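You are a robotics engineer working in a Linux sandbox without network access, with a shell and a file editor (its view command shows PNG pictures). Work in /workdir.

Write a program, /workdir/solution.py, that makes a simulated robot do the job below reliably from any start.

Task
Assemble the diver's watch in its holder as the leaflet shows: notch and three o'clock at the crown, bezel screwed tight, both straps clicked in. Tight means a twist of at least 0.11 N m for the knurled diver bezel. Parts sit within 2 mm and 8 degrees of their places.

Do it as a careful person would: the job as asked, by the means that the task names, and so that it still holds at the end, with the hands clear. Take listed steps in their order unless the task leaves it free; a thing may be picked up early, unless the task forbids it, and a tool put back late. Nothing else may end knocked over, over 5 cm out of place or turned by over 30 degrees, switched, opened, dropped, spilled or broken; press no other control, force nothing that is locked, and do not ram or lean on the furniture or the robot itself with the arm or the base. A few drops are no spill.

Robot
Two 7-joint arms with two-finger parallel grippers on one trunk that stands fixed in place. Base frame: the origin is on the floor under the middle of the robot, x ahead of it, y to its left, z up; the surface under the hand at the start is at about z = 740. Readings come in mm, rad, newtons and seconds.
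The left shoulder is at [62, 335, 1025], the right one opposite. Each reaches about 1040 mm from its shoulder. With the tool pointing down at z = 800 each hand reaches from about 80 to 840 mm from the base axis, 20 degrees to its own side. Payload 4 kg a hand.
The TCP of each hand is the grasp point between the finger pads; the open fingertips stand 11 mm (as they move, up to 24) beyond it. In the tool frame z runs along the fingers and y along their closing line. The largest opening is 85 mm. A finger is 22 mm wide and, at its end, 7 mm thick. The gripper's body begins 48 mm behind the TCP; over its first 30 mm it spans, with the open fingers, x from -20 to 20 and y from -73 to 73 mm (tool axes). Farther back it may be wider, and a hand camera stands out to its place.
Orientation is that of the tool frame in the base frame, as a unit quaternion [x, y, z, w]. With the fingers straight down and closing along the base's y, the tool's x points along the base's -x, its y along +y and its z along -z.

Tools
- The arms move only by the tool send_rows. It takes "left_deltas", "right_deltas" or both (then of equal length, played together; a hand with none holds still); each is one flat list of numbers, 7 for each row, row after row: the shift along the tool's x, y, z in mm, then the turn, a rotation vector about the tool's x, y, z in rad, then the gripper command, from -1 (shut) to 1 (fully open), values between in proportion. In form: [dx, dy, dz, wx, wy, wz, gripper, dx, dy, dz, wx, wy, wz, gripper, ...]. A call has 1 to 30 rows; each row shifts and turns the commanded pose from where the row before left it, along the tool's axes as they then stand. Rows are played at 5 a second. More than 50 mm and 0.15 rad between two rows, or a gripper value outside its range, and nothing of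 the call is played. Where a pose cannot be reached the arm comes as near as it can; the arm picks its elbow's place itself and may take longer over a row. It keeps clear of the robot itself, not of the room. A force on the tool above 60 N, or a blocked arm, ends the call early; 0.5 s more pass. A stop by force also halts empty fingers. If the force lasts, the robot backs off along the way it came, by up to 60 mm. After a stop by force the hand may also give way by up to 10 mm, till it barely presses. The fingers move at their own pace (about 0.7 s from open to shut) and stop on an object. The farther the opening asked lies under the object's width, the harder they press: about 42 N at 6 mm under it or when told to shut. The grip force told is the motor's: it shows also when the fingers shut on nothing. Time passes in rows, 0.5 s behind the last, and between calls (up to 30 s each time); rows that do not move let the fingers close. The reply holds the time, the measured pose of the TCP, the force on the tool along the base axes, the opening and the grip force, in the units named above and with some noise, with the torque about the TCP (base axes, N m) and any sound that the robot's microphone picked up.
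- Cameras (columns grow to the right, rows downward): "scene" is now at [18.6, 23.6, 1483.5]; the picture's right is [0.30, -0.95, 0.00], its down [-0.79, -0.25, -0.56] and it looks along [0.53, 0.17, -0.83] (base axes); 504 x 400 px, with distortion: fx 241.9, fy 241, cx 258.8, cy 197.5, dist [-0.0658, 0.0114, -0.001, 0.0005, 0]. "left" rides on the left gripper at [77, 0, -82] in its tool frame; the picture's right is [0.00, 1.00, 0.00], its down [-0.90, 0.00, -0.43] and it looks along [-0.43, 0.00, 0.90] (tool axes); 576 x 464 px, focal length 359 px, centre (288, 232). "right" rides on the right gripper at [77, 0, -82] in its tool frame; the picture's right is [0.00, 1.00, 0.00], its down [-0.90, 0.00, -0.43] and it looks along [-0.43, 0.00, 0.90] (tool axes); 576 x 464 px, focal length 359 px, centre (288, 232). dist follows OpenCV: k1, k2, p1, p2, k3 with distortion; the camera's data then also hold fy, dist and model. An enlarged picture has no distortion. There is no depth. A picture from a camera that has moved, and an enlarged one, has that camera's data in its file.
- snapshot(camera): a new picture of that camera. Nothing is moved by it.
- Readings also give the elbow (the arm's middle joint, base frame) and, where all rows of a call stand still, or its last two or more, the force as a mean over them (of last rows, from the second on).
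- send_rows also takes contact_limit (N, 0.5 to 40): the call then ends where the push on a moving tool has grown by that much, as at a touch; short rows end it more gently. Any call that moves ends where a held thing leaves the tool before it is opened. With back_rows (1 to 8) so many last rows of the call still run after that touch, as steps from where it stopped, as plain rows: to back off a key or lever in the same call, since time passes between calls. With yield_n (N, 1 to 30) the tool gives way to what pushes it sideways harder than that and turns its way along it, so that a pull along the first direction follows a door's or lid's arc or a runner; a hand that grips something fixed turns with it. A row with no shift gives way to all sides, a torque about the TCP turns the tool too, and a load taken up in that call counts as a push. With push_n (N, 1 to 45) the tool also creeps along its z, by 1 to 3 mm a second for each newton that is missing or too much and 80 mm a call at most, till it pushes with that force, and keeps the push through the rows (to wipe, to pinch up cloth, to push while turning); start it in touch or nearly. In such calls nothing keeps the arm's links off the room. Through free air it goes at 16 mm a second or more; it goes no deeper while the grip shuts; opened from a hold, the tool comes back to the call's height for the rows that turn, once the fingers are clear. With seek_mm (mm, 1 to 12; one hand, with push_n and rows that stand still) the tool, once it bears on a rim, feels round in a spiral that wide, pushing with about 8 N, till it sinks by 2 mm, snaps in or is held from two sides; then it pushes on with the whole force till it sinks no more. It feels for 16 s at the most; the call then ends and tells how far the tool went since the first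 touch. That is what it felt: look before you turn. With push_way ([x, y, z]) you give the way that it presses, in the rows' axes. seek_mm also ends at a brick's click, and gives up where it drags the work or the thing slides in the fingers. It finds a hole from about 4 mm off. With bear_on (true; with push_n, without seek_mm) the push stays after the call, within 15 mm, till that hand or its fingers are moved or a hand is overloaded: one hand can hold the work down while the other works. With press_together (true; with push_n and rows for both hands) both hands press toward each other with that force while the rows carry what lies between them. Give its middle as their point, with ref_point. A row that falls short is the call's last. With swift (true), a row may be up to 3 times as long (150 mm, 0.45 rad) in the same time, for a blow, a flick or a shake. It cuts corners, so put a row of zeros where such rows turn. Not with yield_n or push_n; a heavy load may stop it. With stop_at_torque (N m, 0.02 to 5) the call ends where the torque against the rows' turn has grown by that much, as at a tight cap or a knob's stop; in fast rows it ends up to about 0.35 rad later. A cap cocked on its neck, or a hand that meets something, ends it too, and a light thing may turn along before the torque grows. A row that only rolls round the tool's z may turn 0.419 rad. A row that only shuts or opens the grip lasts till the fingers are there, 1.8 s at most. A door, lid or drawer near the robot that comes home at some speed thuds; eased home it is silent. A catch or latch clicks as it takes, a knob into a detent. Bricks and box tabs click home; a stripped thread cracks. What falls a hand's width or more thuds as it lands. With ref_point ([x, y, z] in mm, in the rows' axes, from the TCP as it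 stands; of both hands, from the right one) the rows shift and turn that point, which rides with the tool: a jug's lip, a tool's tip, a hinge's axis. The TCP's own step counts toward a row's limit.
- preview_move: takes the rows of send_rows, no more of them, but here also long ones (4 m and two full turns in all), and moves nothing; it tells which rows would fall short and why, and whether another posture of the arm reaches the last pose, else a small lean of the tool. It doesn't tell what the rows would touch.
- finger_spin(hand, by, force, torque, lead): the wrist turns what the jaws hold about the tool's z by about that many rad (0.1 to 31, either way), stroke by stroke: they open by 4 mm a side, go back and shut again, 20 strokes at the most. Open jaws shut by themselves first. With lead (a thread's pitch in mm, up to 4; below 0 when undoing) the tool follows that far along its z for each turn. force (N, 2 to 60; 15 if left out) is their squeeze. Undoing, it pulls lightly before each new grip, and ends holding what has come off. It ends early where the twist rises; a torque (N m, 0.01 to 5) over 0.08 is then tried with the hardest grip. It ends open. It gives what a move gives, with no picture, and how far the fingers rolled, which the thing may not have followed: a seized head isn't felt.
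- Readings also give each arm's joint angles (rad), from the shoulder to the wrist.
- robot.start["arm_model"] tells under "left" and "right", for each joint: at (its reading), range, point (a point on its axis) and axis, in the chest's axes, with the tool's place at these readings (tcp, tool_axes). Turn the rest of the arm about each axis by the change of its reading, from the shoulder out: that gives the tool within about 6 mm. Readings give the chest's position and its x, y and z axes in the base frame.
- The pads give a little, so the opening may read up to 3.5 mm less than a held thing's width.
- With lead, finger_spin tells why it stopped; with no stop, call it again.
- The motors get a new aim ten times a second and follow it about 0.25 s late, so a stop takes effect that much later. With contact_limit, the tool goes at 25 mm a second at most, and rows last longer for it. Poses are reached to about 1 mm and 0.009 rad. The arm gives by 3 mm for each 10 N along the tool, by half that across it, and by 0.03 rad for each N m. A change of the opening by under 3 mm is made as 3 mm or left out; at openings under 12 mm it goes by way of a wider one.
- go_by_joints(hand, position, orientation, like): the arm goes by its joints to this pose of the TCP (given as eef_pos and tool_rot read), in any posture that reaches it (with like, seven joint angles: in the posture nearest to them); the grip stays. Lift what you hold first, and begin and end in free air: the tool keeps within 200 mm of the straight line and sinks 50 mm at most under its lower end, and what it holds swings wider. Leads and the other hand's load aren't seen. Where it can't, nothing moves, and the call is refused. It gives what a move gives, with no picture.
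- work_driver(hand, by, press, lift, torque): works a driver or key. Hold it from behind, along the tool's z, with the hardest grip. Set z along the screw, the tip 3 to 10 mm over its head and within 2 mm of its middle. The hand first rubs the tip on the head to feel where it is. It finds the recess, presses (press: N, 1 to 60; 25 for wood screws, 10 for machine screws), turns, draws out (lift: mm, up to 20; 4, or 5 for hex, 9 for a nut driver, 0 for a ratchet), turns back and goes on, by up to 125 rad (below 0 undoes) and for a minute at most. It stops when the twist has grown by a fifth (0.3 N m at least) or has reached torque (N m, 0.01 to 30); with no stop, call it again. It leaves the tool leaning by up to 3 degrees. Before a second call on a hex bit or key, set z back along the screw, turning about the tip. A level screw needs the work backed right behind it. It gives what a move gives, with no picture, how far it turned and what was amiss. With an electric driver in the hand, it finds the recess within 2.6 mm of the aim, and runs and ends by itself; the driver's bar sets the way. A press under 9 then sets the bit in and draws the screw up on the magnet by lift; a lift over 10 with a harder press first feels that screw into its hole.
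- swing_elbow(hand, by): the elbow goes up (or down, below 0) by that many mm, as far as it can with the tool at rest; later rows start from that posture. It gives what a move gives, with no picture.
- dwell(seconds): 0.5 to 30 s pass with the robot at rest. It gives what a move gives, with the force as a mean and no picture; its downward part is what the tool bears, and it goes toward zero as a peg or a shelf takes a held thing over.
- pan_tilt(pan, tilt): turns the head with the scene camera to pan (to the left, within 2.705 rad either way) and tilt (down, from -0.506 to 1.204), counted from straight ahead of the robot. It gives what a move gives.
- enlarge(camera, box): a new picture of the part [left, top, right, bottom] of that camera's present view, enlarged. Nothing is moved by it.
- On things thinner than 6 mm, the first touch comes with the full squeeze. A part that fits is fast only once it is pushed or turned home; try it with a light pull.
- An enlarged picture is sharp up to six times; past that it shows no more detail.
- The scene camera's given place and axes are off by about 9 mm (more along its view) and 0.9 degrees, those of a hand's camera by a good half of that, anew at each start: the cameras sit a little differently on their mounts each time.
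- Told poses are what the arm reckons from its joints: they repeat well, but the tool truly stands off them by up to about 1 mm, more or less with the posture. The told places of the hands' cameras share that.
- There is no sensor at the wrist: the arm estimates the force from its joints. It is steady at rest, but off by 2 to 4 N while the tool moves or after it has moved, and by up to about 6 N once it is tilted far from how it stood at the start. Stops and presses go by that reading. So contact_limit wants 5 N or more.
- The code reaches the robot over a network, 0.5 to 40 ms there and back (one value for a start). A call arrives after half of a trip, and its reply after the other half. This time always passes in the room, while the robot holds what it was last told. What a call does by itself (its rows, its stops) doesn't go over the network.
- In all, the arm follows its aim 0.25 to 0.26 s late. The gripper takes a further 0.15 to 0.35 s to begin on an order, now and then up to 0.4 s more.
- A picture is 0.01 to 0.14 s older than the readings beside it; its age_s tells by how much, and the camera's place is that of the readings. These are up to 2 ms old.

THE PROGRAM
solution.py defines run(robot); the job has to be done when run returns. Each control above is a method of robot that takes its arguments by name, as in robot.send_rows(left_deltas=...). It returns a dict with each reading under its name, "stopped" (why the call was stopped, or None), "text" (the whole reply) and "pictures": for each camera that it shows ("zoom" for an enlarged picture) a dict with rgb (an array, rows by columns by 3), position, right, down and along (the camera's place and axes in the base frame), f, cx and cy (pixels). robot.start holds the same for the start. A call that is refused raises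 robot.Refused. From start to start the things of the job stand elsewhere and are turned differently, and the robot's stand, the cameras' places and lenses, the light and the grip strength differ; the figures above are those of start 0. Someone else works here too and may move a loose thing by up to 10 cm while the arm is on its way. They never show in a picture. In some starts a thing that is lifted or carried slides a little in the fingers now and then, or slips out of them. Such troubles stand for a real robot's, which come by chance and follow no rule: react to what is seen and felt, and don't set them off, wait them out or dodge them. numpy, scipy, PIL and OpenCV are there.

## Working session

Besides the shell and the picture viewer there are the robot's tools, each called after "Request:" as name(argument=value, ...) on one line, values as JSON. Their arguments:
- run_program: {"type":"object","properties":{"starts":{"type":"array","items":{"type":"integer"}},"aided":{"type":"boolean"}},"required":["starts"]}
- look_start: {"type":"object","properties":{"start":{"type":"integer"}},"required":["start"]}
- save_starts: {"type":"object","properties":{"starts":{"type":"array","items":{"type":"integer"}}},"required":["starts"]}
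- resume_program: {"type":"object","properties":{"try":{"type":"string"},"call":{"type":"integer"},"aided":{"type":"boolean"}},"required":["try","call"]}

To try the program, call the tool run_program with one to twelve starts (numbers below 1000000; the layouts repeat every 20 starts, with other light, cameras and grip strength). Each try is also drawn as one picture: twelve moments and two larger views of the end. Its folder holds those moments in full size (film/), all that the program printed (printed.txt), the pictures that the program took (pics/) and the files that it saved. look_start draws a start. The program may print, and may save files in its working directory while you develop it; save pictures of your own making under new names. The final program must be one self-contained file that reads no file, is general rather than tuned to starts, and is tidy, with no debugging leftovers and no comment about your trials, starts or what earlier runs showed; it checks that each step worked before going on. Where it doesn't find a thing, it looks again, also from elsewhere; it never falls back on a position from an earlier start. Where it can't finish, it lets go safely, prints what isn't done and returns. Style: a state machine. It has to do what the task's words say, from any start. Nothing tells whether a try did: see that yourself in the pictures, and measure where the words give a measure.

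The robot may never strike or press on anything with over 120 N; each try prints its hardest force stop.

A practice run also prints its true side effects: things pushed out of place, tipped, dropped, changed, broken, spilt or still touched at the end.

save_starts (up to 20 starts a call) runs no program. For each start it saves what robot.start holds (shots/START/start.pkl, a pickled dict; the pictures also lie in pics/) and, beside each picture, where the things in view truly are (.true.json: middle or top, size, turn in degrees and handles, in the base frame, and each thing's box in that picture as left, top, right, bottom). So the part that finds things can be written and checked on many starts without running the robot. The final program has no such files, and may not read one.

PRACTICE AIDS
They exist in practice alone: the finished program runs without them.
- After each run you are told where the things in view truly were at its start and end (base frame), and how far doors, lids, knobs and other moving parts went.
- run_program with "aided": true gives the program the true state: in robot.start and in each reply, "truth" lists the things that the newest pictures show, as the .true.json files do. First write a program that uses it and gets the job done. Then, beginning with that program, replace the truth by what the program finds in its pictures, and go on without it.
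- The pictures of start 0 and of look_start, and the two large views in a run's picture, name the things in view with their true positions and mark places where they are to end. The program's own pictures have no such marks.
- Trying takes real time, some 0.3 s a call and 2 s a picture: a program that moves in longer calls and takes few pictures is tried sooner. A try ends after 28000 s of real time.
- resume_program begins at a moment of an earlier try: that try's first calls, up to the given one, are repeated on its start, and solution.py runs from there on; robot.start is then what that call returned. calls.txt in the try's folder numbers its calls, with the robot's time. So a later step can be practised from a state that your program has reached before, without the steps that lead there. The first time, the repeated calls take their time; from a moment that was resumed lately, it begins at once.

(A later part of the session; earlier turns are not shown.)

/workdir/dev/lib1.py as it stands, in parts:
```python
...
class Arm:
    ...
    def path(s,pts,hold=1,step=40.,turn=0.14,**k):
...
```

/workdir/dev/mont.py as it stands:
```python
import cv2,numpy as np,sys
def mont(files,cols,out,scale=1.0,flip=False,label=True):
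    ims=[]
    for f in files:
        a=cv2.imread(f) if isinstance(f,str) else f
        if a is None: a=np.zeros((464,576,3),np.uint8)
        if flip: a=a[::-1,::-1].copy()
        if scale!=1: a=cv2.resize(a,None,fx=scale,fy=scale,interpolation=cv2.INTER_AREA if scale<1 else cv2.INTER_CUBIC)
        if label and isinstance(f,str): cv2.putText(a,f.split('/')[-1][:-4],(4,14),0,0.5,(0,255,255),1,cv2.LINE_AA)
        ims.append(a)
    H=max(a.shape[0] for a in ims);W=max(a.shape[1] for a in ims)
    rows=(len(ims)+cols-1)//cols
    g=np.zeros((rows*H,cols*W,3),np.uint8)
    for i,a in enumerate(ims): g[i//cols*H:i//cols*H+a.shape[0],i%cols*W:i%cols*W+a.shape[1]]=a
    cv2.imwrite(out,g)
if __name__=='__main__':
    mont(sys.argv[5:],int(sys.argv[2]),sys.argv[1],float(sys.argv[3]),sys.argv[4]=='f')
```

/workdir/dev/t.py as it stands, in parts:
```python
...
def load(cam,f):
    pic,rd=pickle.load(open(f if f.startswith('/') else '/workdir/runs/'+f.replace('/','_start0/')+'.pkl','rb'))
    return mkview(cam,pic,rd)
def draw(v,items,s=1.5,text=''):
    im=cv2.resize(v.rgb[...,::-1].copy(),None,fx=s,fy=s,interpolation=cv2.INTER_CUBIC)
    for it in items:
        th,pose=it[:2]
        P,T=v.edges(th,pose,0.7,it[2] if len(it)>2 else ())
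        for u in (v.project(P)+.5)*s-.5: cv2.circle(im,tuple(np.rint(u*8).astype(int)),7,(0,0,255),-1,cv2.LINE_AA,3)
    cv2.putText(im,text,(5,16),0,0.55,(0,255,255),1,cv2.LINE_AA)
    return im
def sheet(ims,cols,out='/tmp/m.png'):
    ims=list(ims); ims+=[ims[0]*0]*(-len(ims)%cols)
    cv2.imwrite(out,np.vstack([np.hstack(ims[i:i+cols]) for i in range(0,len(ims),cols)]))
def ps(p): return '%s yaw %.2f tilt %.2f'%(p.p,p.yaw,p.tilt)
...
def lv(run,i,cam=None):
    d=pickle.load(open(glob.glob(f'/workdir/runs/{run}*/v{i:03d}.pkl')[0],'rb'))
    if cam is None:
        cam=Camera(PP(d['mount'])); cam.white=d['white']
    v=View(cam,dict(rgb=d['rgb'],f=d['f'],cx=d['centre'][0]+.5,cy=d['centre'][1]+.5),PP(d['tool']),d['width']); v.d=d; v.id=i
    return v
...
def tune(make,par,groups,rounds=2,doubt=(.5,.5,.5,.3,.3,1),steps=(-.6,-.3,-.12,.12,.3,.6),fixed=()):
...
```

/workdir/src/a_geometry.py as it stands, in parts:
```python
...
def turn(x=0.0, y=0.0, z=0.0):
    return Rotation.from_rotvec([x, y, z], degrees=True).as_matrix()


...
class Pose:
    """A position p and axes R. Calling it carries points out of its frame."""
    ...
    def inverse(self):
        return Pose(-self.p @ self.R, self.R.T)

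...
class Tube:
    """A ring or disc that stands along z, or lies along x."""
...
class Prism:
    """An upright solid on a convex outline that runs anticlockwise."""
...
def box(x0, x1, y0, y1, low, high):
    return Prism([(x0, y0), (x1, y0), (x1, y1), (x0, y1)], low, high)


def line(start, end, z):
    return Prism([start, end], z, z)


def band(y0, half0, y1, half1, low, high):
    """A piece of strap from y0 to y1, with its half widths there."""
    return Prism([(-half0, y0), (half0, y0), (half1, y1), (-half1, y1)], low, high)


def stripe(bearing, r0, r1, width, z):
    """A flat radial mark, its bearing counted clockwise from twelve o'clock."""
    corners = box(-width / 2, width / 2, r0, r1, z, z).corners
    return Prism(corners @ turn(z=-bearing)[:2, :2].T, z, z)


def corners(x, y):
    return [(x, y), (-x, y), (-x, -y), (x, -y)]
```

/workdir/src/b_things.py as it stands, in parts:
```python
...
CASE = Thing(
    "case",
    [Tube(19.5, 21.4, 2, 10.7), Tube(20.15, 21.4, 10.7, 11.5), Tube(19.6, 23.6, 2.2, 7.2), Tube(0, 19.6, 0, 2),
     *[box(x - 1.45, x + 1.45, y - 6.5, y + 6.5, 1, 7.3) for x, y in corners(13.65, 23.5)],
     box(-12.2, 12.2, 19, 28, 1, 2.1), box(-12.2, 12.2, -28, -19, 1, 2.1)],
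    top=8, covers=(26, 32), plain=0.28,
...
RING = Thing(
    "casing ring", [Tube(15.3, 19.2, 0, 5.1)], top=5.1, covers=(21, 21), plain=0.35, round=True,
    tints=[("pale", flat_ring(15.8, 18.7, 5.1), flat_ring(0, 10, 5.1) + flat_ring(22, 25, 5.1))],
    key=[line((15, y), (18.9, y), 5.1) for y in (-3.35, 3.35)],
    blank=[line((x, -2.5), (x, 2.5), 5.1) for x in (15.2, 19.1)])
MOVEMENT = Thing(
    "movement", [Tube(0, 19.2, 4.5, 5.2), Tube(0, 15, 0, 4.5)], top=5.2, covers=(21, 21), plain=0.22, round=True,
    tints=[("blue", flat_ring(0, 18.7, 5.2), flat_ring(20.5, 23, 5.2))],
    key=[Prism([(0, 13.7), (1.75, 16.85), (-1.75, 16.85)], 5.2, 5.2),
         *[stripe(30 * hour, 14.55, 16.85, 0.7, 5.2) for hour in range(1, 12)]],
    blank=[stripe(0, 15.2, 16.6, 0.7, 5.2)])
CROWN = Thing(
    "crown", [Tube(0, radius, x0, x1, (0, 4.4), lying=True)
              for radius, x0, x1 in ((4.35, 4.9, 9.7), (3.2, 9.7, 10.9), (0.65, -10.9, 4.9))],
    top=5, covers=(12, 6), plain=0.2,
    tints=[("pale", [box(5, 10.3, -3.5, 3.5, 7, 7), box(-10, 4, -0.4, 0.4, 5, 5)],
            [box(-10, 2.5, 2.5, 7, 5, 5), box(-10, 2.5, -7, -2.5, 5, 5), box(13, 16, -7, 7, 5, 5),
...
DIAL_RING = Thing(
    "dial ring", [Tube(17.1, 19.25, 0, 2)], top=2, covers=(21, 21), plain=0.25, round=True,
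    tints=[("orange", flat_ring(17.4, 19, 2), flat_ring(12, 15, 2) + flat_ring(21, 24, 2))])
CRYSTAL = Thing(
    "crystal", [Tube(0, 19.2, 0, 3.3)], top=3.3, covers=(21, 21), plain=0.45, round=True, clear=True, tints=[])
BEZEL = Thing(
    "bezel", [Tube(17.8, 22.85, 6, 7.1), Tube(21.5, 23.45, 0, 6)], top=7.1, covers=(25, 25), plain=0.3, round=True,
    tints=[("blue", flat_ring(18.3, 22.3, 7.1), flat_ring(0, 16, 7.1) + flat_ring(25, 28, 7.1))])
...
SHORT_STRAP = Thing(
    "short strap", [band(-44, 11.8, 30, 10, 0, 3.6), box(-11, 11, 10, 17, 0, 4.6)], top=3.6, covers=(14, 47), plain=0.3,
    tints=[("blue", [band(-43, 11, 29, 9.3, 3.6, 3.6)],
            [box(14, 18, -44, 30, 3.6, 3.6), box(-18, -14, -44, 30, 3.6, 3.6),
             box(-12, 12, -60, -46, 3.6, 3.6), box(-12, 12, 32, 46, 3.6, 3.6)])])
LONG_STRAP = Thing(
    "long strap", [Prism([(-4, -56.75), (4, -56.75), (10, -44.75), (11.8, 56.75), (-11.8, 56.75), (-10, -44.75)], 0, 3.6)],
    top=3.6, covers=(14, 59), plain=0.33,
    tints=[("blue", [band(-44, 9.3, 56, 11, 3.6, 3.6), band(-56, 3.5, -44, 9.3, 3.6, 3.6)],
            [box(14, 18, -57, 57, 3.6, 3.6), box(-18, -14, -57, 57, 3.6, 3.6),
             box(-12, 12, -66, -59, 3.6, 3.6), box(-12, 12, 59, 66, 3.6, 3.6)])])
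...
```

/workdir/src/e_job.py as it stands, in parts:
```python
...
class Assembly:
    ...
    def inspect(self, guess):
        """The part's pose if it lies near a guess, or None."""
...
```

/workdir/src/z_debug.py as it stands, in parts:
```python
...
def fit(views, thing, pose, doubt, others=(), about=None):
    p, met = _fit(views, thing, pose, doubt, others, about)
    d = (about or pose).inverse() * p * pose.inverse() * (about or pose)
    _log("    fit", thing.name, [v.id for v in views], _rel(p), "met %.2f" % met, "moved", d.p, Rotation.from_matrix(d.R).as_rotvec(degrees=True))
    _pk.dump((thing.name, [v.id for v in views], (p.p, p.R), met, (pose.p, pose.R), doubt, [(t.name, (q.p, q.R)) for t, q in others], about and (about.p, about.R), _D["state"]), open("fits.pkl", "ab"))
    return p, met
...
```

```bash
cd /workdir; grep -v -E "^      \. |search holder|fit holder" runs/028_start0/log.txt | tail -n +12 | cut -c1-170 | head -220
```

```text
      T thick diver crystal [430.0, 272.0, 761.0] -101.0 0 [759.0, 762.0]
    survey holder [(523.0, 144.0, -92, 0.1), (722.0, -34.0, 180, 0.07), (729.0, 118.0, -4, 0.07)]
CALIBRATE case  call 8 t 7 cpu 2 w 85.3/0.0 
      T strap parts board [507.0, 38.0, 752.0] -99.0 0 [740.0, 765.0]
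    cal [ 0.15 -2.33  7.23] [ 0.18 -0.35 -0.14] [523.43 147.7  762.  ] yaw -90.1 tilt 0.0 miss 0.01
    cal [ 0.57 -4.48  6.42] [ 0.23 -0.22  0.01] [526.07 146.84 762.  ] yaw -90.1 tilt 0.0 miss 0.10
    cal [-7.13  0.99  8.9 ] [ 0.19 -0.34 -0.  ] [519.88 154.88 762.  ] yaw -90.2 tilt 0.0 miss 0.10
    cal [-5.89  0.91  8.72] [ 0.17 -0.77 -0.24] [519.94 154.94 762.  ] yaw -90.1 tilt 0.0 miss 0.12
    cal [-6.52  1.18  8.71] [ 0.27 -0.53 -0.31] [520.06 154.94 762.  ] yaw -90.0 tilt 0.0 miss 0.12
    cal [-6.53  1.51  8.68] [ 0.35 -0.52 -0.29] [520.05 154.89 762.  ] yaw -90.0 tilt 0.0 miss 0.13
    cal [-6.54  1.6   8.58] [ 0.36 -0.51 -0.31] [520.04 154.87 762.  ] yaw -90.0 tilt 0.0 miss 0.13
    survey bezel [(596.0, -12.0, 0, 0.79)]
    survey dial ring [(479.0, 338.0, 0, 0.59)]
    survey casing ring [(587.0, 318.0, 0, 0.76)]
    survey case [(611.0, 239.0, 80, 0.54)]
    survey long strap [(458.0, 12.0, -100, 0.52), (485.0, 79.0, 80, 0.27)]
    survey short strap [(471.0, 83.0, -100, 0.49)]
    survey movement [(519.0, 256.0, 0, 0.42)]
    survey crown [(604.0, 336.0, -135, 0.25), (605.0, 302.0, 135, 0.24), (611.0, 312.0, 165, 0.22)]
    survey crystal [(431.0, 272.0, 0, 0.64), (653.0, -65.0, 0, 0.25), (404.0, 115.0, 0, 0.24)]
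FIND case  call 33 t 47 cpu 23 w 0.0/33.0 holder [520.04 154.87 763.81] yaw -90.0 tilt 0.0
    search case 14 [-82.71  88.91  -5.  ] yaw 170.0 tilt 0.0 score 0.53
    search case 15 [-82.71  89.82  -5.  ] yaw 170.0 tilt 0.0 score 0.49
    fit case [14, 15] [-82.48  89.26  -4.5 ] yaw 169.5 tilt 1.8 met 0.40 moved [-0.05 -0.37 -0.57] [ 1.65  0.7  -0.51]
PICK case  call 39 t 69 cpu 26 w 84.8/0.1 
    land 6 [-0.06 -0.21  0.03] F [0.9 0.  0.8]
      T steel diver case [609.0, 238.0, 765.0] -101.0 0 [759.0, 770.0]
SET_DOWN case  call 49 t 85 cpu 26 w 46.3/20.3 
      T steel diver case [609.0, 237.0, 789.0] -101.0 0 [784.0, 795.0]
      T steel diver case [519.0, 155.0, 792.0] 90.0 0 [786.0, 798.0]
    fit case [16] [ 0.23 -0.67 22.1 ] yaw 0.0 tilt 1.3 met 0.45 moved [-0.06  0.32  0.5 ] [ 0.1  -0.37  0.  ]
    fit case [16] [ 0.24 -0.83 21.89] yaw 0.0 tilt 1.1 met 0.45 moved [-0.22  0.33  0.71] [ 0.1  -0.53  0.03]
      T steel diver case [520.0, 156.0, 778.0] 90.0 1 [772.0, 785.0]
      T steel diver case [520.0, 155.0, 770.0] 90.0 1 [764.0, 777.0]
    land 1 [-0.07 -0.17  0.01] F [ 0.9 -0.9  1.1]
      T steel diver case [520.0, 155.0, 770.0] 90.0 0 [764.0, 775.0]
CHECK case  call 55 t 96 cpu 27 w 54.1/0.2 
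    fit case [17, 18] [-0.05  0.15 -0.34] yaw -0.5 tilt 0.9 met 0.47 moved [-0.05  0.15 -0.34] [ 0.63 -0.61 -0.46]
NEXT case  call 60 t 101 cpu 27 w 85.3/0.1 
FIND casing ring  call 60 t 101 cpu 27 w 85.3/0.1 
    search casing ring 19 [-163.12   66.48   -5.  ] yaw 90.0 tilt 0.0 score 0.71
    search casing ring 20 [-162.67   66.03   -5.  ] yaw 90.0 tilt 0.0 score 0.71
    fit casing ring [19, 20] [-163.22   66.21   -6.07] yaw 90.0 tilt 0.1 met 0.67 moved [ 0.24 -0.18  0.25] [ 0.03  0.09 -0.  ]
    fit casing ring [19, 20] [-163.22   66.2    -6.1 ] yaw -10.9 tilt 0.1 met 0.67 moved [-0.01 -0.01 -0.02] [-0.    0.08  0.08]
PICK casing ring  call 64 t 105 cpu 28 w 85.3/0.1 
    land 6 [ 0.21 -0.01  0.12] F [ 0.9 -0.5  0.4]
      T notched casing ring [586.0, 318.0, 762.0] -101.0 0 [759.0, 764.0]
SET_DOWN casing ring  call 74 t 118 cpu 28 w 37.7/20.2 
      T notched casing ring [586.0, 318.0, 788.0] -101.0 0 [785.0, 790.0]
      T notched casing ring [520.0, 155.0, 789.0] -90.0 0 [787.0, 792.0]
    fit casing ring [21] [-0.3  -0.22 21.95] yaw -0.5 tilt 0.3 met 0.67 moved [ 0.03  0.14 -0.34] [ 0.11 -0.14 -0.09]
    fit casing ring [21] [-0.07 -0.2  22.28] yaw -0.4 tilt 0.1 met 0.69 moved [ 0.24  0.13 -0.67] [ 0.21  0.24 -0.13]
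      T notched casing ring [520.0, 155.0, 784.0] -91.0 0 [782.0, 787.0]
      T steel diver case [520.0, 155.0, 770.0] 90.0 0 [764.0, 776.0]
      T notched casing ring [520.0, 155.0, 777.0] -91.0 0 [774.0, 779.0]
      T steel diver case [520.0, 155.0, 770.0] 90.0 0 [764.0, 775.0]
      T notched casing ring [520.0, 154.0, 777.0] -91.0 1 [774.0, 779.0]
      T notched casing ring [520.0, 154.0, 777.0] -91.0 0 [774.0, 779.0]
    land 3 [-0.17 -0.17  0.25] F [0.6 0.6 2.9]
      T notched casing ring [520.0, 155.0, 768.0] -91.0 0 [766.0, 771.0]
CHECK casing ring  call 82 t 128 cpu 28 w 46.0/0.1 
    fit case [22, 23] [ 0.36  0.62 -0.14] yaw 0.1 tilt 1.6 met 0.37 moved [ 0.41  0.47 -0.14] [ 0.45 -1.56  0.6 ]
    fit casing ring [22, 23] [0.22 0.58 1.97] yaw -0.9 tilt 0.6 met 0.63 moved [-0.13 -0.04 -0.03] [-0.31 -0.51 -1.01]
NEXT casing ring  call 87 t 131 cpu 29 w 84.8/0.0 
FIND movement  call 87 t 131 cpu 29 w 84.8/0.0 
    search movement 24 [-100.29   -1.97   -5.  ] yaw 90.0 tilt 0.0 score 0.55
    search movement 25 [-100.74   -1.97   -5.  ] yaw 90.0 tilt 0.0 score 0.47
    fit movement [24, 25] [-100.27   -1.9    -4.88] yaw 90.0 tilt 1.5 met 0.66 moved [-0.06  0.02 -0.54] [-0.81 -1.22  0.  ]
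    fit movement [24, 25] [-100.25   -1.88   -4.83] yaw -10.8 tilt 1.3 met 0.66 moved [0.02 0.03 0.05] [-0.2  -0.03  0.25]
PICK movement  call 91 t 134 cpu 30 w 84.8/0.2 
    land 8 [ 0.17 -0.03 -0.32] F [ 1.1 -0.7  1.5]
SET_DOWN movement  call 103 t 150 cpu 30 w 38.0/19.8 
      T blue dial movement [518.0, 256.0, 788.0] -101.0 0 [784.0, 791.0]
      T blue dial movement [520.0, 155.0, 789.0] -90.0 0 [785.0, 793.0]
    fit movement [26] [ 0.03  0.19 21.64] yaw -0.3 tilt 0.5 met 0.57 moved [-0.3   0.17  0.13] [-0.02 -0.01  0.11]
    fit movement [26] [-0.28  0.16 21.23] yaw -0.3 tilt 0.2 met 0.58 moved [-0.59  0.2   0.54] [-0.05 -0.38  0.12]
      T blue dial movement [521.0, 155.0, 784.0] -90.0 1 [780.0, 788.0]
      T blue dial movement [521.0, 154.0, 777.0] -90.0 1 [773.0, 780.0]
      T steel diver case [520.0, 155.0, 770.0] 90.0 0 [764.0, 776.0]
      T blue dial movement [521.0, 154.0, 776.0] -90.0 1 [773.0, 780.0]
    land 2 [0.24 0.01 0.35] F [-0.1 -0.3  3.2]
      T steel diver case [520.0, 155.0, 770.0] 90.0 0 [764.0, 775.0]
      T notched casing ring [521.0, 155.0, 768.0] -90.0 0 [766.0, 771.0]
      T blue dial movement [521.0, 155.0, 770.0] -88.0 0 [766.0, 773.0]
CHECK movement  call 110 t 158 cpu 30 w 46.0/0.1 
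    fit case [27, 28] [0.73 0.57 0.38] yaw 0.1 tilt 1.5 met 0.43 moved [ 0.37 -0.05  0.38] [ 1.1  -0.98  0.02]
    fit movement [27, 28] [0.87 0.7  6.45] yaw 1.3 tilt 1.9 met 0.45 moved [0.14 0.13 3.95] [-1.34  1.28  1.13]
  TROUBLE Trouble('it is not at its seat')
FIND movement  call 115 t 161 cpu 31 w 84.8/0.0 
    search movement 29 [-1.1  -1.88 -5.  ] yaw 0.1 tilt 0.0 score 0.24
    search movement 30 [-3.35 -0.98 -5.  ] yaw 0.1 tilt 0.0 score 0.20
    fit movement [29, 30] [-0.37 -0.45 -0.56] yaw 0.1 tilt 0.0 met 0.00 moved [0. 0. 0.] [ 0.  0. -0.]
    fit movement [29, 30] [-0.    0.13  1.59] yaw 1.7 tilt 0.7 met 0.66 moved [0.4  0.56 2.15] [ 0.51 -0.42 -1.49]
PICK movement  call 119 t 164 cpu 32 w 84.8/0.0 
      T blue dial movement [520.0, 155.0, 770.0] -88.0 0 [766.0, 773.0]
      T notched casing ring [520.0, 155.0, 768.0] -90.0 0 [766.0, 771.0]
    land 5 [ 0.28  0.1  -0.23] F [ 0.1 -0.8  0.5]
      T steel diver case [521.0, 155.0, 770.0] 91.0 2 [764.0, 777.0]
      T notched casing ring [522.0, 155.0, 769.0] -89.0 2 [766.0, 772.0]
      T blue dial movement [522.0, 155.0, 770.0] -87.0 2 [766.0, 774.0]
  TROUBLE Trouble('the fingers did not get hold of it')
      T steel diver case [520.0, 155.0, 770.0] 91.0 0 [764.0, 775.0]
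      T notched casing ring [521.0, 155.0, 768.0] -89.0 0 [766.0, 771.0]
      T blue dial movement [520.0, 155.0, 770.0] -87.0 0 [766.0, 773.0]
FIND movement  call 129 t 177 cpu 32 w 46.3/0.4 
      T notched casing ring [520.0, 155.0, 768.0] -89.0 0 [766.0, 771.0]
    search movement 31 [-1.57 -1.   -5.  ] yaw 1.7 tilt 0.0 score 0.26
    search movement 32 [-3.82 -1.   -5.  ] yaw 1.7 tilt 0.0 score 0.22
    fit movement [31, 32] [-1.33 -0.34 -1.76] yaw 1.7 tilt 0.0 met 0.00 moved [0. 0. 0.] [0. 0. 0.]
    fit movement [31, 32] [-1.47 -0.05 -0.42] yaw 3.8 tilt 1.1 met 0.34 moved [-0.13  0.29  1.34] [-0.05 -1.07  1.19]
PICK movement  call 134 t 181 cpu 33 w 85.3/0.1 
      T steel diver case [520.0, 155.0, 771.0] 91.0 4 [763.0, 780.0]
      T notched casing ring [521.0, 155.0, 770.0] -89.0 4 [766.0, 774.0]
      T blue dial movement [521.0, 155.0, 771.0] -87.0 4 [766.0, 776.0]
      T steel diver case [520.0, 155.0, 771.0] 91.0 4 [763.0, 779.0]
      T steel diver case [520.0, 155.0, 771.0] 91.0 3 [763.0, 779.0]
      T notched casing ring [521.0, 154.0, 770.0] -89.0 3 [766.0, 774.0]
      T blue dial movement [521.0, 155.0, 771.0] -87.0 3 [766.0, 776.0]
      T steel diver case [520.0, 155.0, 771.0] 91.0 4 [763.0, 779.0]
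      T notched casing ring [521.0, 154.0, 770.0] -89.0 4 [766.0, 774.0]
      T blue dial movement [521.0, 155.0, 771.0] -87.0 4 [766.0, 776.0]
      T steel diver case [521.0, 155.0, 771.0] 91.0 4 [763.0, 779.0]
      T notched casing ring [521.0, 155.0, 770.0] -89.0 4 [766.0, 774.0]
    land 12 [ 0.31 -0.51  1.98] F [ 0.8 -1.2 15.9]
  TROUBLE Trouble('the hand does not get to its place')
FIND movement  call 149 t 199 cpu 33 w 46.0/7.5 
      ! 150 send_rows ['stopped in row 4 (left hand): the held thing left the tool; the commanded pose is now the measured one']
      T steel diver case [519.0, 155.0, 770.0] 92.0 0 [764.0, 775.0]
      T notched casing ring [519.0, 155.0, 768.0] -88.0 0 [766.0, 771.0]
      T blue dial movement [519.0, 155.0, 770.0] -86.0 0 [766.0, 773.0]
  TROUBLE Trouble('stopped in row 4 (left hand): the held thing left the tool; the commanded pose is now the measured one')
GIVE_UP movement  call 150 t 200 cpu 33 w 47.3/0.5 
```

```bash
cd /workdir; cat > /tmp/t6.py <<'E'
exec(open('/workdir/dev/t.py').read())
import sys; sys.path.insert(0,'/workdir/dev')
from mont import mont
mont(['runs/007_start0/case_270.png','runs/007_start0/case_90.png','runs/009_start0/side_case.png','runs/009_start0/top_case.png']+[lv('028',i).rgb[...,::-1].copy() for i in (14,15,17,18,28)],3,'/tmp/m.png',1.0)
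E
python3 /tmp/t6.py
```

```text
(no output)
```

View /tmp/m.png

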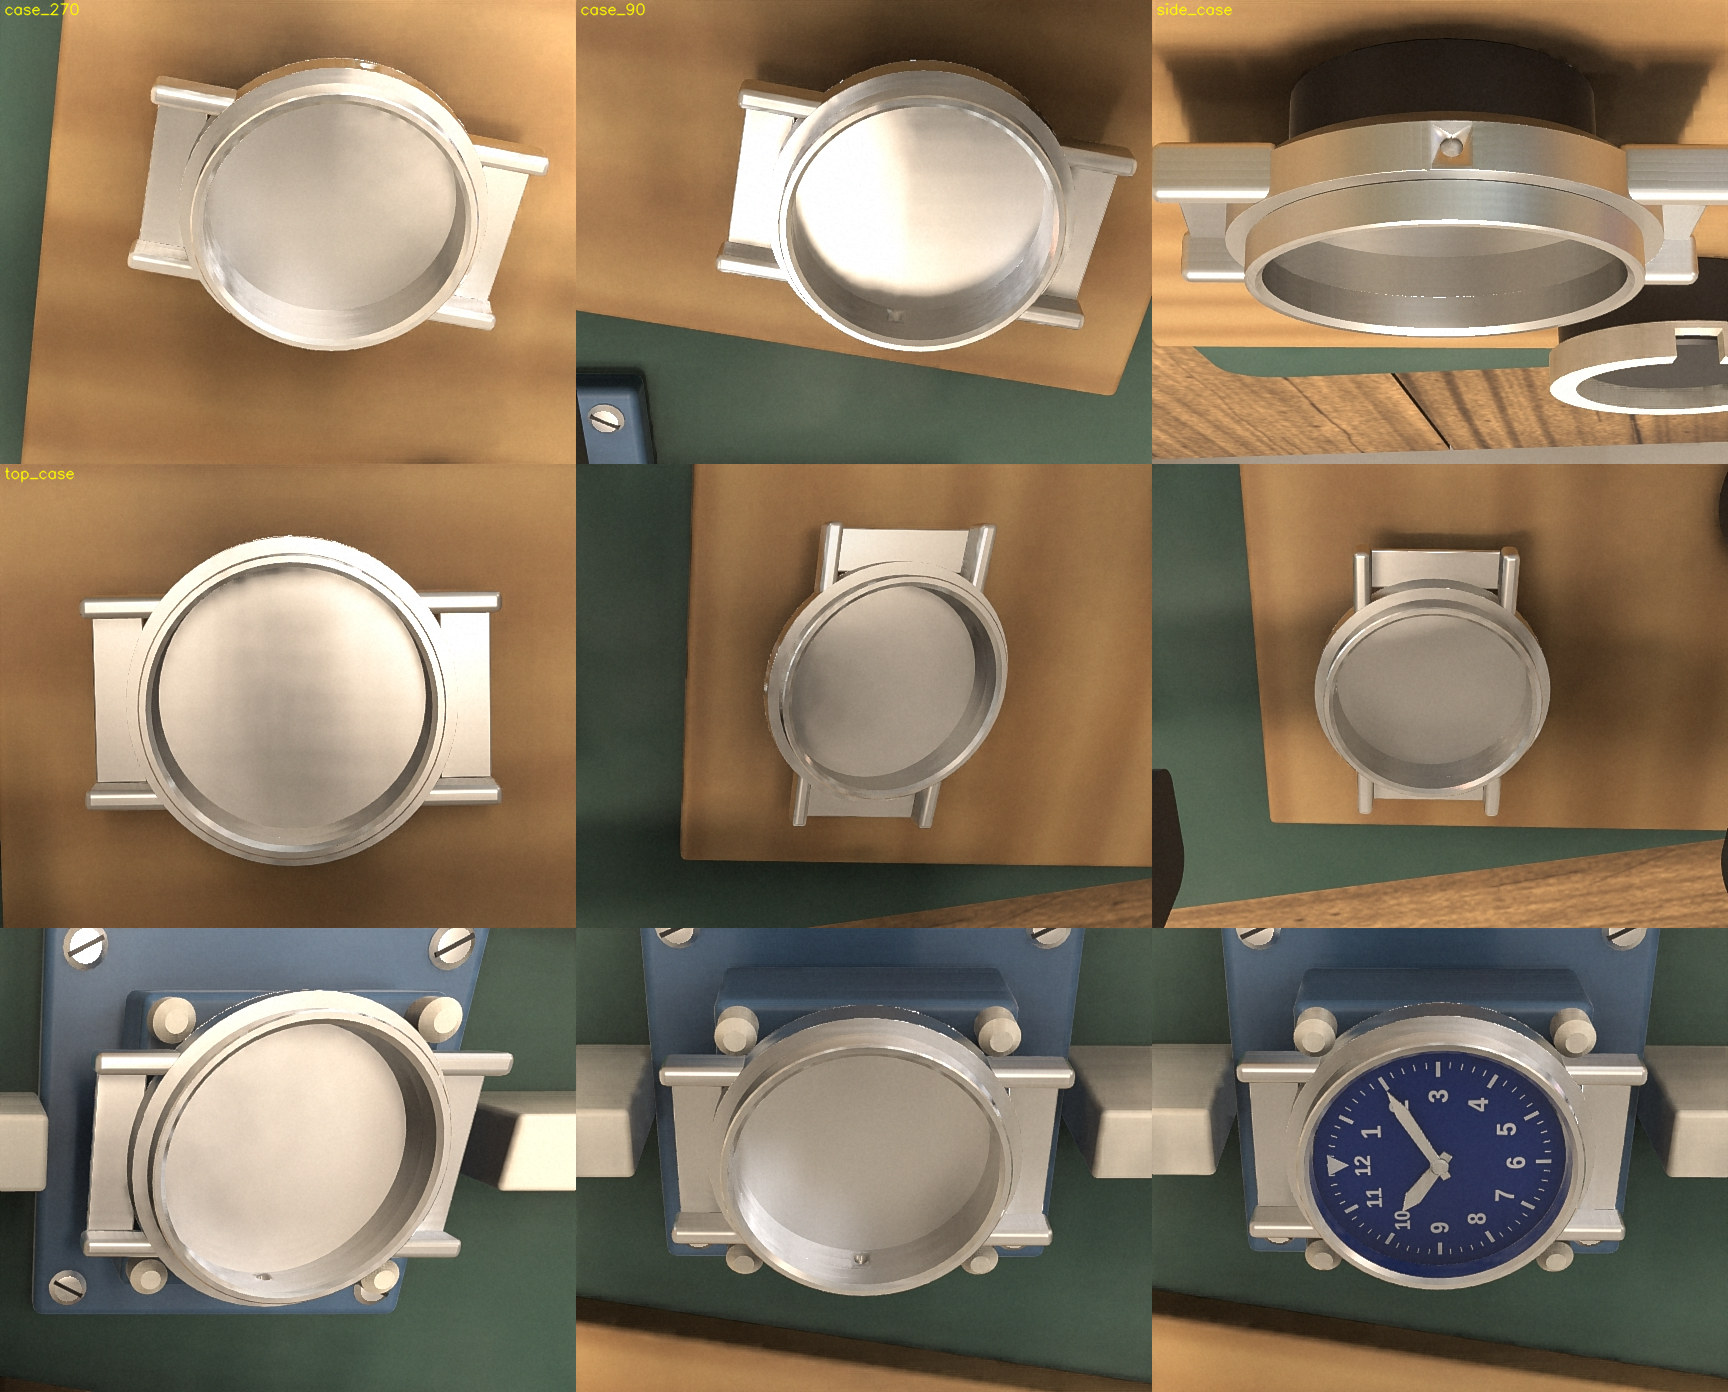

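```bash
cd /workdir; cat > /tmp/t7.py <<'E'
exec(open('/workdir/dev/t.py').read())
import inspect
cam=lv('028',15).camera
A=Pose([609.64,237.94,758.9],turn(z=-100.5)); B=Pose([520.1,154.9,763.9],turn(z=-90.3))
g=[[[lv('028',i,cam) for i in (14,15)]+[load(cam,f'007/case_{b}') for b in (180,270,90,20)]+[load(cam,'009/top_case'),load(cam,'009/side_case')],A],[[lv('028',i,cam) for i in (17,18)],B]]
def make(ri=19.5,fz=2,cz=10.7,r1=20.15,r2=21.4,top=11.5,nz=7.2,rb=23.6,b0=2.2,b1=7.2,l0=12.2,l1=15.1,ly=30,lz0=1.6,lz1=6.8,ey=28,ez=2.1):
    lugs=[box(*sorted((sx*l0,sx*l1)),*sorted((sy*17,sy*ly)),lz0,lz1) for sx,sy in corners(1,1)]
    return replace(CASE,solids=[Tube(ri,r2-.05,fz,fz),Tube(ri,ri,fz,cz),Tube(r2,r2,nz,nz),Tube(r1,r2,top,top),Hid(Tube(ri,r2,0,cz)),Hid(Tube(r1,r2,cz,top)),Hid(Tube(0,ri+1,0,fz)),Tube(rb,rb,b0,b1),Hid(Tube(ri,rb,b0,b1)),*lugs,
       box(-l0,l0,19,ey,1,ez),box(-l0,l0,-ey,-19,1,ez)])
class Hid:
    def __init__(s,t): s.contains=t.contains
    def edges(s,e,g): return np.zeros((0,3)),np.zeros((0,3))
par={k:v.default for k,v in inspect.signature(make).parameters.items()}
par=tune(make,par,g,rounds=3,doubt=(.5,.5,.01,.01,.01,1),steps=(-.5,-.2,.2,.5))
th=make(**par)
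for vs,p in g:
    for v in vs: q,m=fit([v],th,p,(1,1,.01,.01,.01,2)); print(ps(p.inverse()*q),'%.2f'%m)
q,m=fit(g[0][0][:2],th,g[0][1],(1,1,1.5,3,3,3)); print(ps(q),m)
q,m=fit(g[1][0],th,g[1][1],(1,1,1.5,3,3,3)); print(ps(q),m)
sheet([draw(v,[(th,p)],1.5) for v,p in ((g[0][0][3],g[0][1]),(g[0][0][7],g[0][1]),(g[1][0][0],g[1][1]),(g[1][0][1],g[1][1]))],2)
E
time python3 /tmp/t7.py
```

```text
0 0.458 {'ri': 19.3, 'fz': 2, 'cz': 10.7, 'r1': 20.15, 'r2': 21.2, 'top': 11.3, 'nz': 7.0, 'rb': 23.4, 'b0': 1.7, 'b1': 6.7, 'l0': 12.7, 'l1': 15.1, 'ly': 29.5, 'lz0': 1.4, 'lz1': 6.3, 'ey': 28.5, 'ez': 2.3} ['[609.52 237.78 758.88] yaw -100.66 tilt 0.00', '[520.23 154.86 763.89] yaw -89.64 tilt 0.00']
1 0.492 {'ri': 19.44, 'fz': 1.86, 'cz': 10.56, 'r1': 20.15, 'r2': 21.2, 'top': 11.3, 'nz': 6.86, 'rb': 23.4, 'b0': 1.7, 'b1': 6.7, 'l0': 12.7, 'l1': 15.1, 'ly': 29.15, 'lz0': 1.26, 'lz1': 6.3, 'ey': 28.85, 'ez': 1.95} ['[609.55 237.82 758.88] yaw -100.77 tilt 0.00', '[520.23 154.86 763.89] yaw -89.60 tilt 0.00']
2 0.496 {'ri': 19.44, 'fz': 1.74, 'cz': 10.56, 'r1': 20.15, 'r2': 21.2, 'top': 11.3, 'nz': 6.86, 'rb': 23.4, 'b0': 1.7, 'b1': 6.7, 'l0': 12.58, 'l1': 15.1, 'ly': 29.15, 'lz0': 1.26, 'lz1': 6.42, 'ey': 28.85, 'ez': 1.83} ['[609.54 237.83 758.88] yaw -100.76 tilt 0.00', '[520.24 154.87 763.89] yaw -89.71 tilt 0.00']
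[ 0.13 -0.17  0.  ] yaw -0.10 tilt 0.00 0.61
[0.35 0.38 0.  ] yaw -0.30 tilt 0.00 0.61
[-0.1   0.03 -0.  ] yaw 0.15 tilt 0.00 0.65
[-0.14 -0.02  0.  ] yaw 0.20 tilt 0.00 0.57
[0.29 0.02 0.  ] yaw -0.41 tilt 0.00 0.57
[-0.1   0.07  0.  ] yaw -0.28 tilt 0.00 0.65
[-0.62 -0.25  0.  ] yaw 0.51 tilt 0.00 0.68
[ 0.19  0.04 -0.  ] yaw -0.74 tilt 0.00 0.66
[ 0.02  0.04 -0.  ] yaw 0.05 tilt 0.00 0.72
[-0.06 -0.1   0.  ] yaw -0.34 tilt 0.00 0.57
[609.24 237.43 759.7 ] yaw -100.80 tilt 0.81 0.5534632643802483
[520.23 154.88 763.88] yaw -89.83 tilt 0.11 0.6202691720781165
real	2m3.384s
user	2m6.921s
sys	0m2.080s
```

View /tmp/m.png

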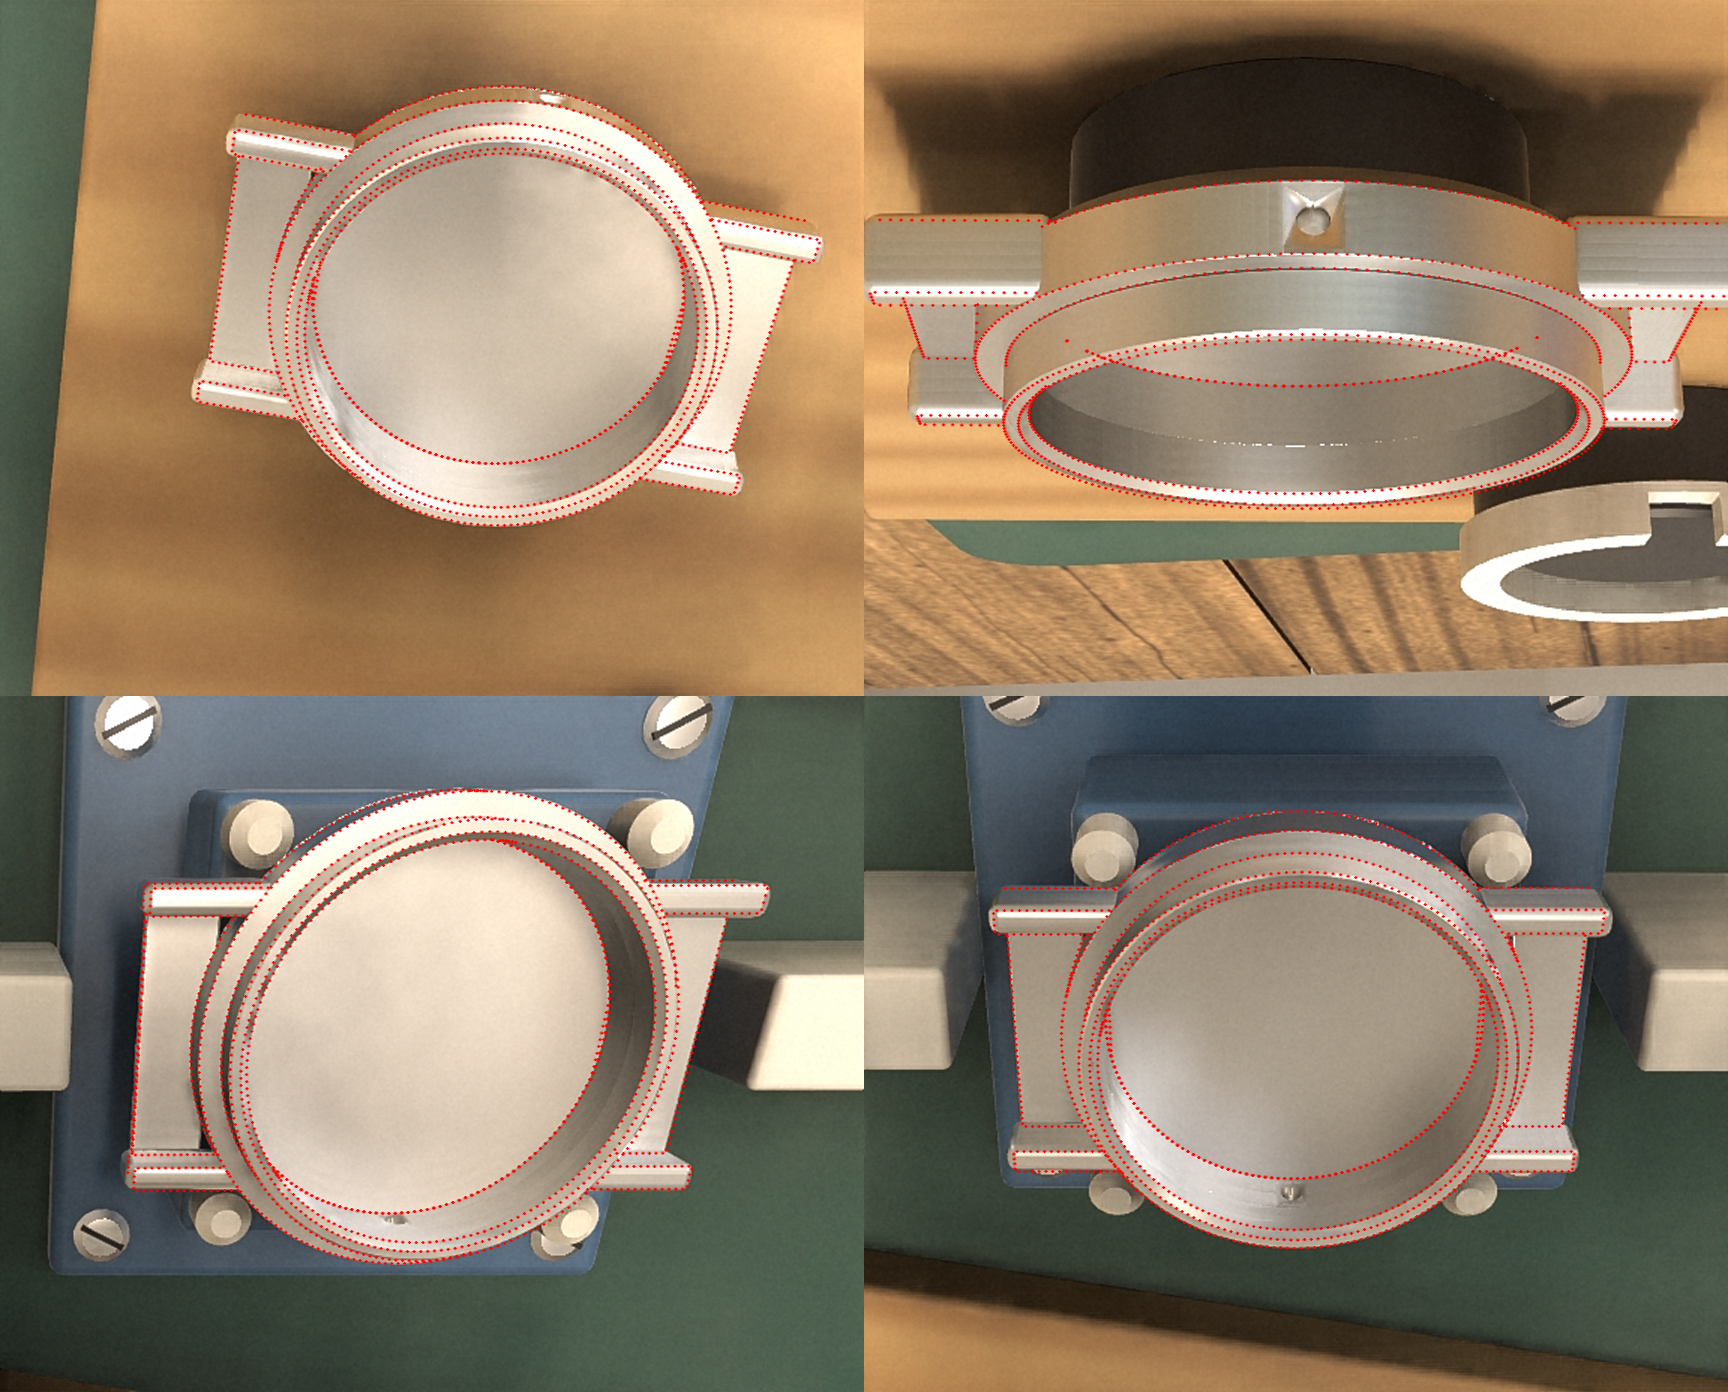

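```bash
cd /workdir; cat > /tmp/t8.py <<'E'
exec(open('/workdir/dev/t.py').read())
import inspect
cv2.setNumThreads(1)
cam=lv('028',15).camera
def ring(ri=15.3,ro=19.2,h=5.1): return replace(RING,solids=[Tube(ri,ro,0,h)],key=[line((15,y),(18.9,y),h) for y in (-3.35,3.35)])
def mov(r=19.2,h=5.2,h0=4.5,m0=14.55,m1=16.85,mw=.7): return replace(MOVEMENT,solids=[Tube(0,r,h0,h),Tube(0,15,0,h0)],key=[Prism([(0,13.7),(1.75,m1),(-1.75,m1)],h,h),*[stripe(30*k,m0,m1,mw,h) for k in range(1,12)]])
def crown(r=4.35,x0=4.9,x1=9.7,r2=3.2,x2=10.9,rs=.65,xs=-10.9): return replace(CROWN,solids=[Tube(0,a,b,c,(0,4.4),lying=True) for a,b,c in ((r,x0,x1),(r2,x1-.5,x2),(rs,xs,x0+.5))])
def oring(ri=17.1,ro=19.25,h=2): return replace(DIAL_RING,solids=[Tube(ri,ro,0,h)])
def crys(r=19.2,h=3.0,r2=18.4,h2=3.3,z0=0): return replace(CRYSTAL,solids=[Tube(0,r,z0,h),Tube(0,r2,h2,h2)])
def bezel(ri=17.8,r1=22.85,h=7.1,hi=6,ro=23.45,h1=6,z0=0): return replace(BEZEL,solids=[Tube(ri,r1,hi,h),Tube(21.5,ro,z0,h1)])
def short(y0=-44,w0=11.8,y1=30,w1=10,h=3.6,kw=11,k0=10,k1=17,kh=4.6,z0=0): return replace(SHORT_STRAP,solids=[band(y0,w0,y1,w1,z0,h),box(-kw,kw,k0,k1,0,kh)])
def long(y0=-56.75,w0=4,y1=-44.75,w1=10,y2=56.75,w2=11.8,h=3.6,z0=0): return replace(LONG_STRAP,solids=[Prism([(-w0,y0),(w0,y0),(w1,y1),(w2,y2),(-w2,y2),(-w1,y1)],z0,h)])
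G={'ring':(ring,[586.1,317.42],-100.8),'mov':(mov,[518.18,255.24],-100.8),'crown':(crown,[606.75,63.94],-99.2),'oring':(oring,[477.93,337.93],-101),'crys':(crys,[429.85,272],-101),'bezel':(bezel,[594.54,-12.22],-99),'short':(short,[469.98,80.55],-99.2),'long':(long,[456,10],-99.1)}
ims=[]
for n in sys.argv[2:]:
    make,xy,yaw=G[n]
    vs=[load(cam,f'007/{n}_{b}') for b in (180,270,90,20)]+[load(cam,f'009/{k}_{n}') for k in ('side',) if glob.glob(f'/workdir/runs/009_start0/{k}_{n}.pkl')]
    g=[[vs,Pose([*xy,758.9],turn(z=yaw))]]
    par={k:v.default for k,v in inspect.signature(make).parameters.items()}
    print(n); par=tune(make,par,g,rounds=3,doubt=(.5,.5,.01,.01,.01,1),steps=(-.5,-.2,.2,.5),fixed=('y2',) if n=='long' else ('y0',) if n=='short' else ())
    th=make(**par)
    for pair in ((0,1),(2,3),(1,2)):
        q,m=fit([vs[i] for i in pair],th,g[0][1],(1,1,1.5,3,3,3)); print('   ',ps(g[0][1].inverse()*q),'%.2f'%m)
    ims+=[draw(v,[(th,g[0][1])],0.75) for v in (vs[1],vs[-1])]
sheet(ims,4,sys.argv[1])
E
export OMP_NUM_THREADS=1 OPENBLAS_NUM_THREADS=1; python3 /tmp/t8.py /tmp/a.png ring mov crown oring > /tmp/a.txt & python3 /tmp/t8.py /tmp/b.png crys bezel short long > /tmp/b.txt; wait; grep -v -E "^[01] " /tmp/a.txt /tmp/b.txt -h; python3 dev/mont.py /tmp/m.png 1 1 n /tmp/a.png /tmp/b.png
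```

```text
ring
2 0.595 {'ri': 15.1, 'ro': 19.0, 'h': 5.3} ['[586.07 317.38 758.9 ] yaw -101.03 tilt 0.00']
    [ 0.03  0.08 -0.16] yaw -0.19 tilt 0.82 0.64
    [-0.15 -0.11  0.1 ] yaw 0.29 tilt 0.31 0.57
    [ 0.03 -0.01  0.  ] yaw 0.13 tilt 0.20 0.74
mov
2 0.680 {'r': 19.0, 'h': 5.54, 'h0': 4.5, 'm0': 14.55, 'm1': 16.85, 'mw': 0.58} ['[518.23 255.2  758.92] yaw -100.79 tilt 0.00']
    [ 0.03 -0.13 -0.11] yaw -0.03 tilt 0.35 0.72
    [-0.05  0.04 -0.05] yaw 0.02 tilt 0.17 0.80
    [-0.05 -0.11 -0.06] yaw 0.03 tilt 0.17 0.69
crown
2 0.495 {'r': 4.15, 'x0': 4.56, 'x1': 9.7, 'r2': 3.38, 'x2': 10.9, 'rs': 0.65, 'xs': -10.26} ['[606.87  64.18 758.9 ] yaw -99.57 tilt 0.00']
    [ 0.15 -0.16 -0.09] yaw 0.07 tilt 0.99 0.50
    [-0.19  0.13 -0.28] yaw 0.31 tilt 0.44 0.56
    [-0.11 -0.24 -0.09] yaw 0.87 tilt 0.51 0.49
oring
2 0.566 {'ri': 17.1, 'ro': 18.91, 'h': 2} ['[477.94 337.93 758.9 ] yaw -101.00 tilt 0.00']
    [ 0.24 -0.02  0.12] yaw -0.00 tilt 0.50 0.70
    [-0.21 -0.11  0.19] yaw -0.01 tilt 0.20 0.69
    [ 0.06 -0.05 -0.08] yaw -0.02 tilt 0.37 0.68
crys
2 0.614 {'r': 19.14, 'h': 2.64, 'r2': 18.46, 'h2': 3.3, 'z0': 0.35} ['[429.95 272.05 758.9 ] yaw -101.00 tilt 0.00']
    [0.09 0.09 0.06] yaw 0.01 tilt 0.38 0.62
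    [ 0.    0.04 -0.22] yaw -0.01 tilt 0.40 0.67
    [-0.02  0.09 -0.31] yaw -0.00 tilt 0.14 0.72
bezel
2 0.547 {'ri': 17.86, 'r1': 22.73, 'h': 7.3, 'hi': 6.2, 'ro': 23.45, 'h1': 5.68, 'z0': 0} ['[594.55 -12.24 758.9 ] yaw -98.99 tilt 0.00']
    [-0.06 -0.14 -0.53] yaw -0.00 tilt 0.59 0.58
    [ 0.02  0.1  -0.39] yaw -0.01 tilt 0.52 0.52
    [ 0.   -0.01  0.01] yaw 0.01 tilt 0.38 0.55
short
2 0.554 {'y0': -44, 'w0': 12.14, 'y1': 29.5, 'w1': 10, 'h': 3.4, 'kw': 10.98, 'k0': 9.88, 'k1': 16.86, 'kh': 4.26, 'z0': 0} ['[470.16  80.41 758.89] yaw -99.15 tilt 0.00']
    [ 0.06 -0.05 -0.16] yaw -0.01 tilt 0.58 0.68
    [-0.13  0.17 -0.44] yaw 0.12 tilt 0.39 0.66
    [-0.12 -0.03 -0.51] yaw 0.09 tilt 0.15 0.63
long
2 0.655 {'y0': -56.67, 'w0': 4, 'y1': -44.73, 'w1': 10, 'y2': 56.75, 'w2': 12.0, 'h': 3.26, 'z0': -0.2} ['[456.05   9.94 758.89] yaw -99.10 tilt 0.00']
    [0.04 0.07 0.15] yaw -0.02 tilt 0.50 0.81
    [-0.09 -0.12  1.03] yaw -0.09 tilt 1.23 0.68
    [0.18 0.05 0.48] yaw 0.06 tilt 0.12 0.69
```

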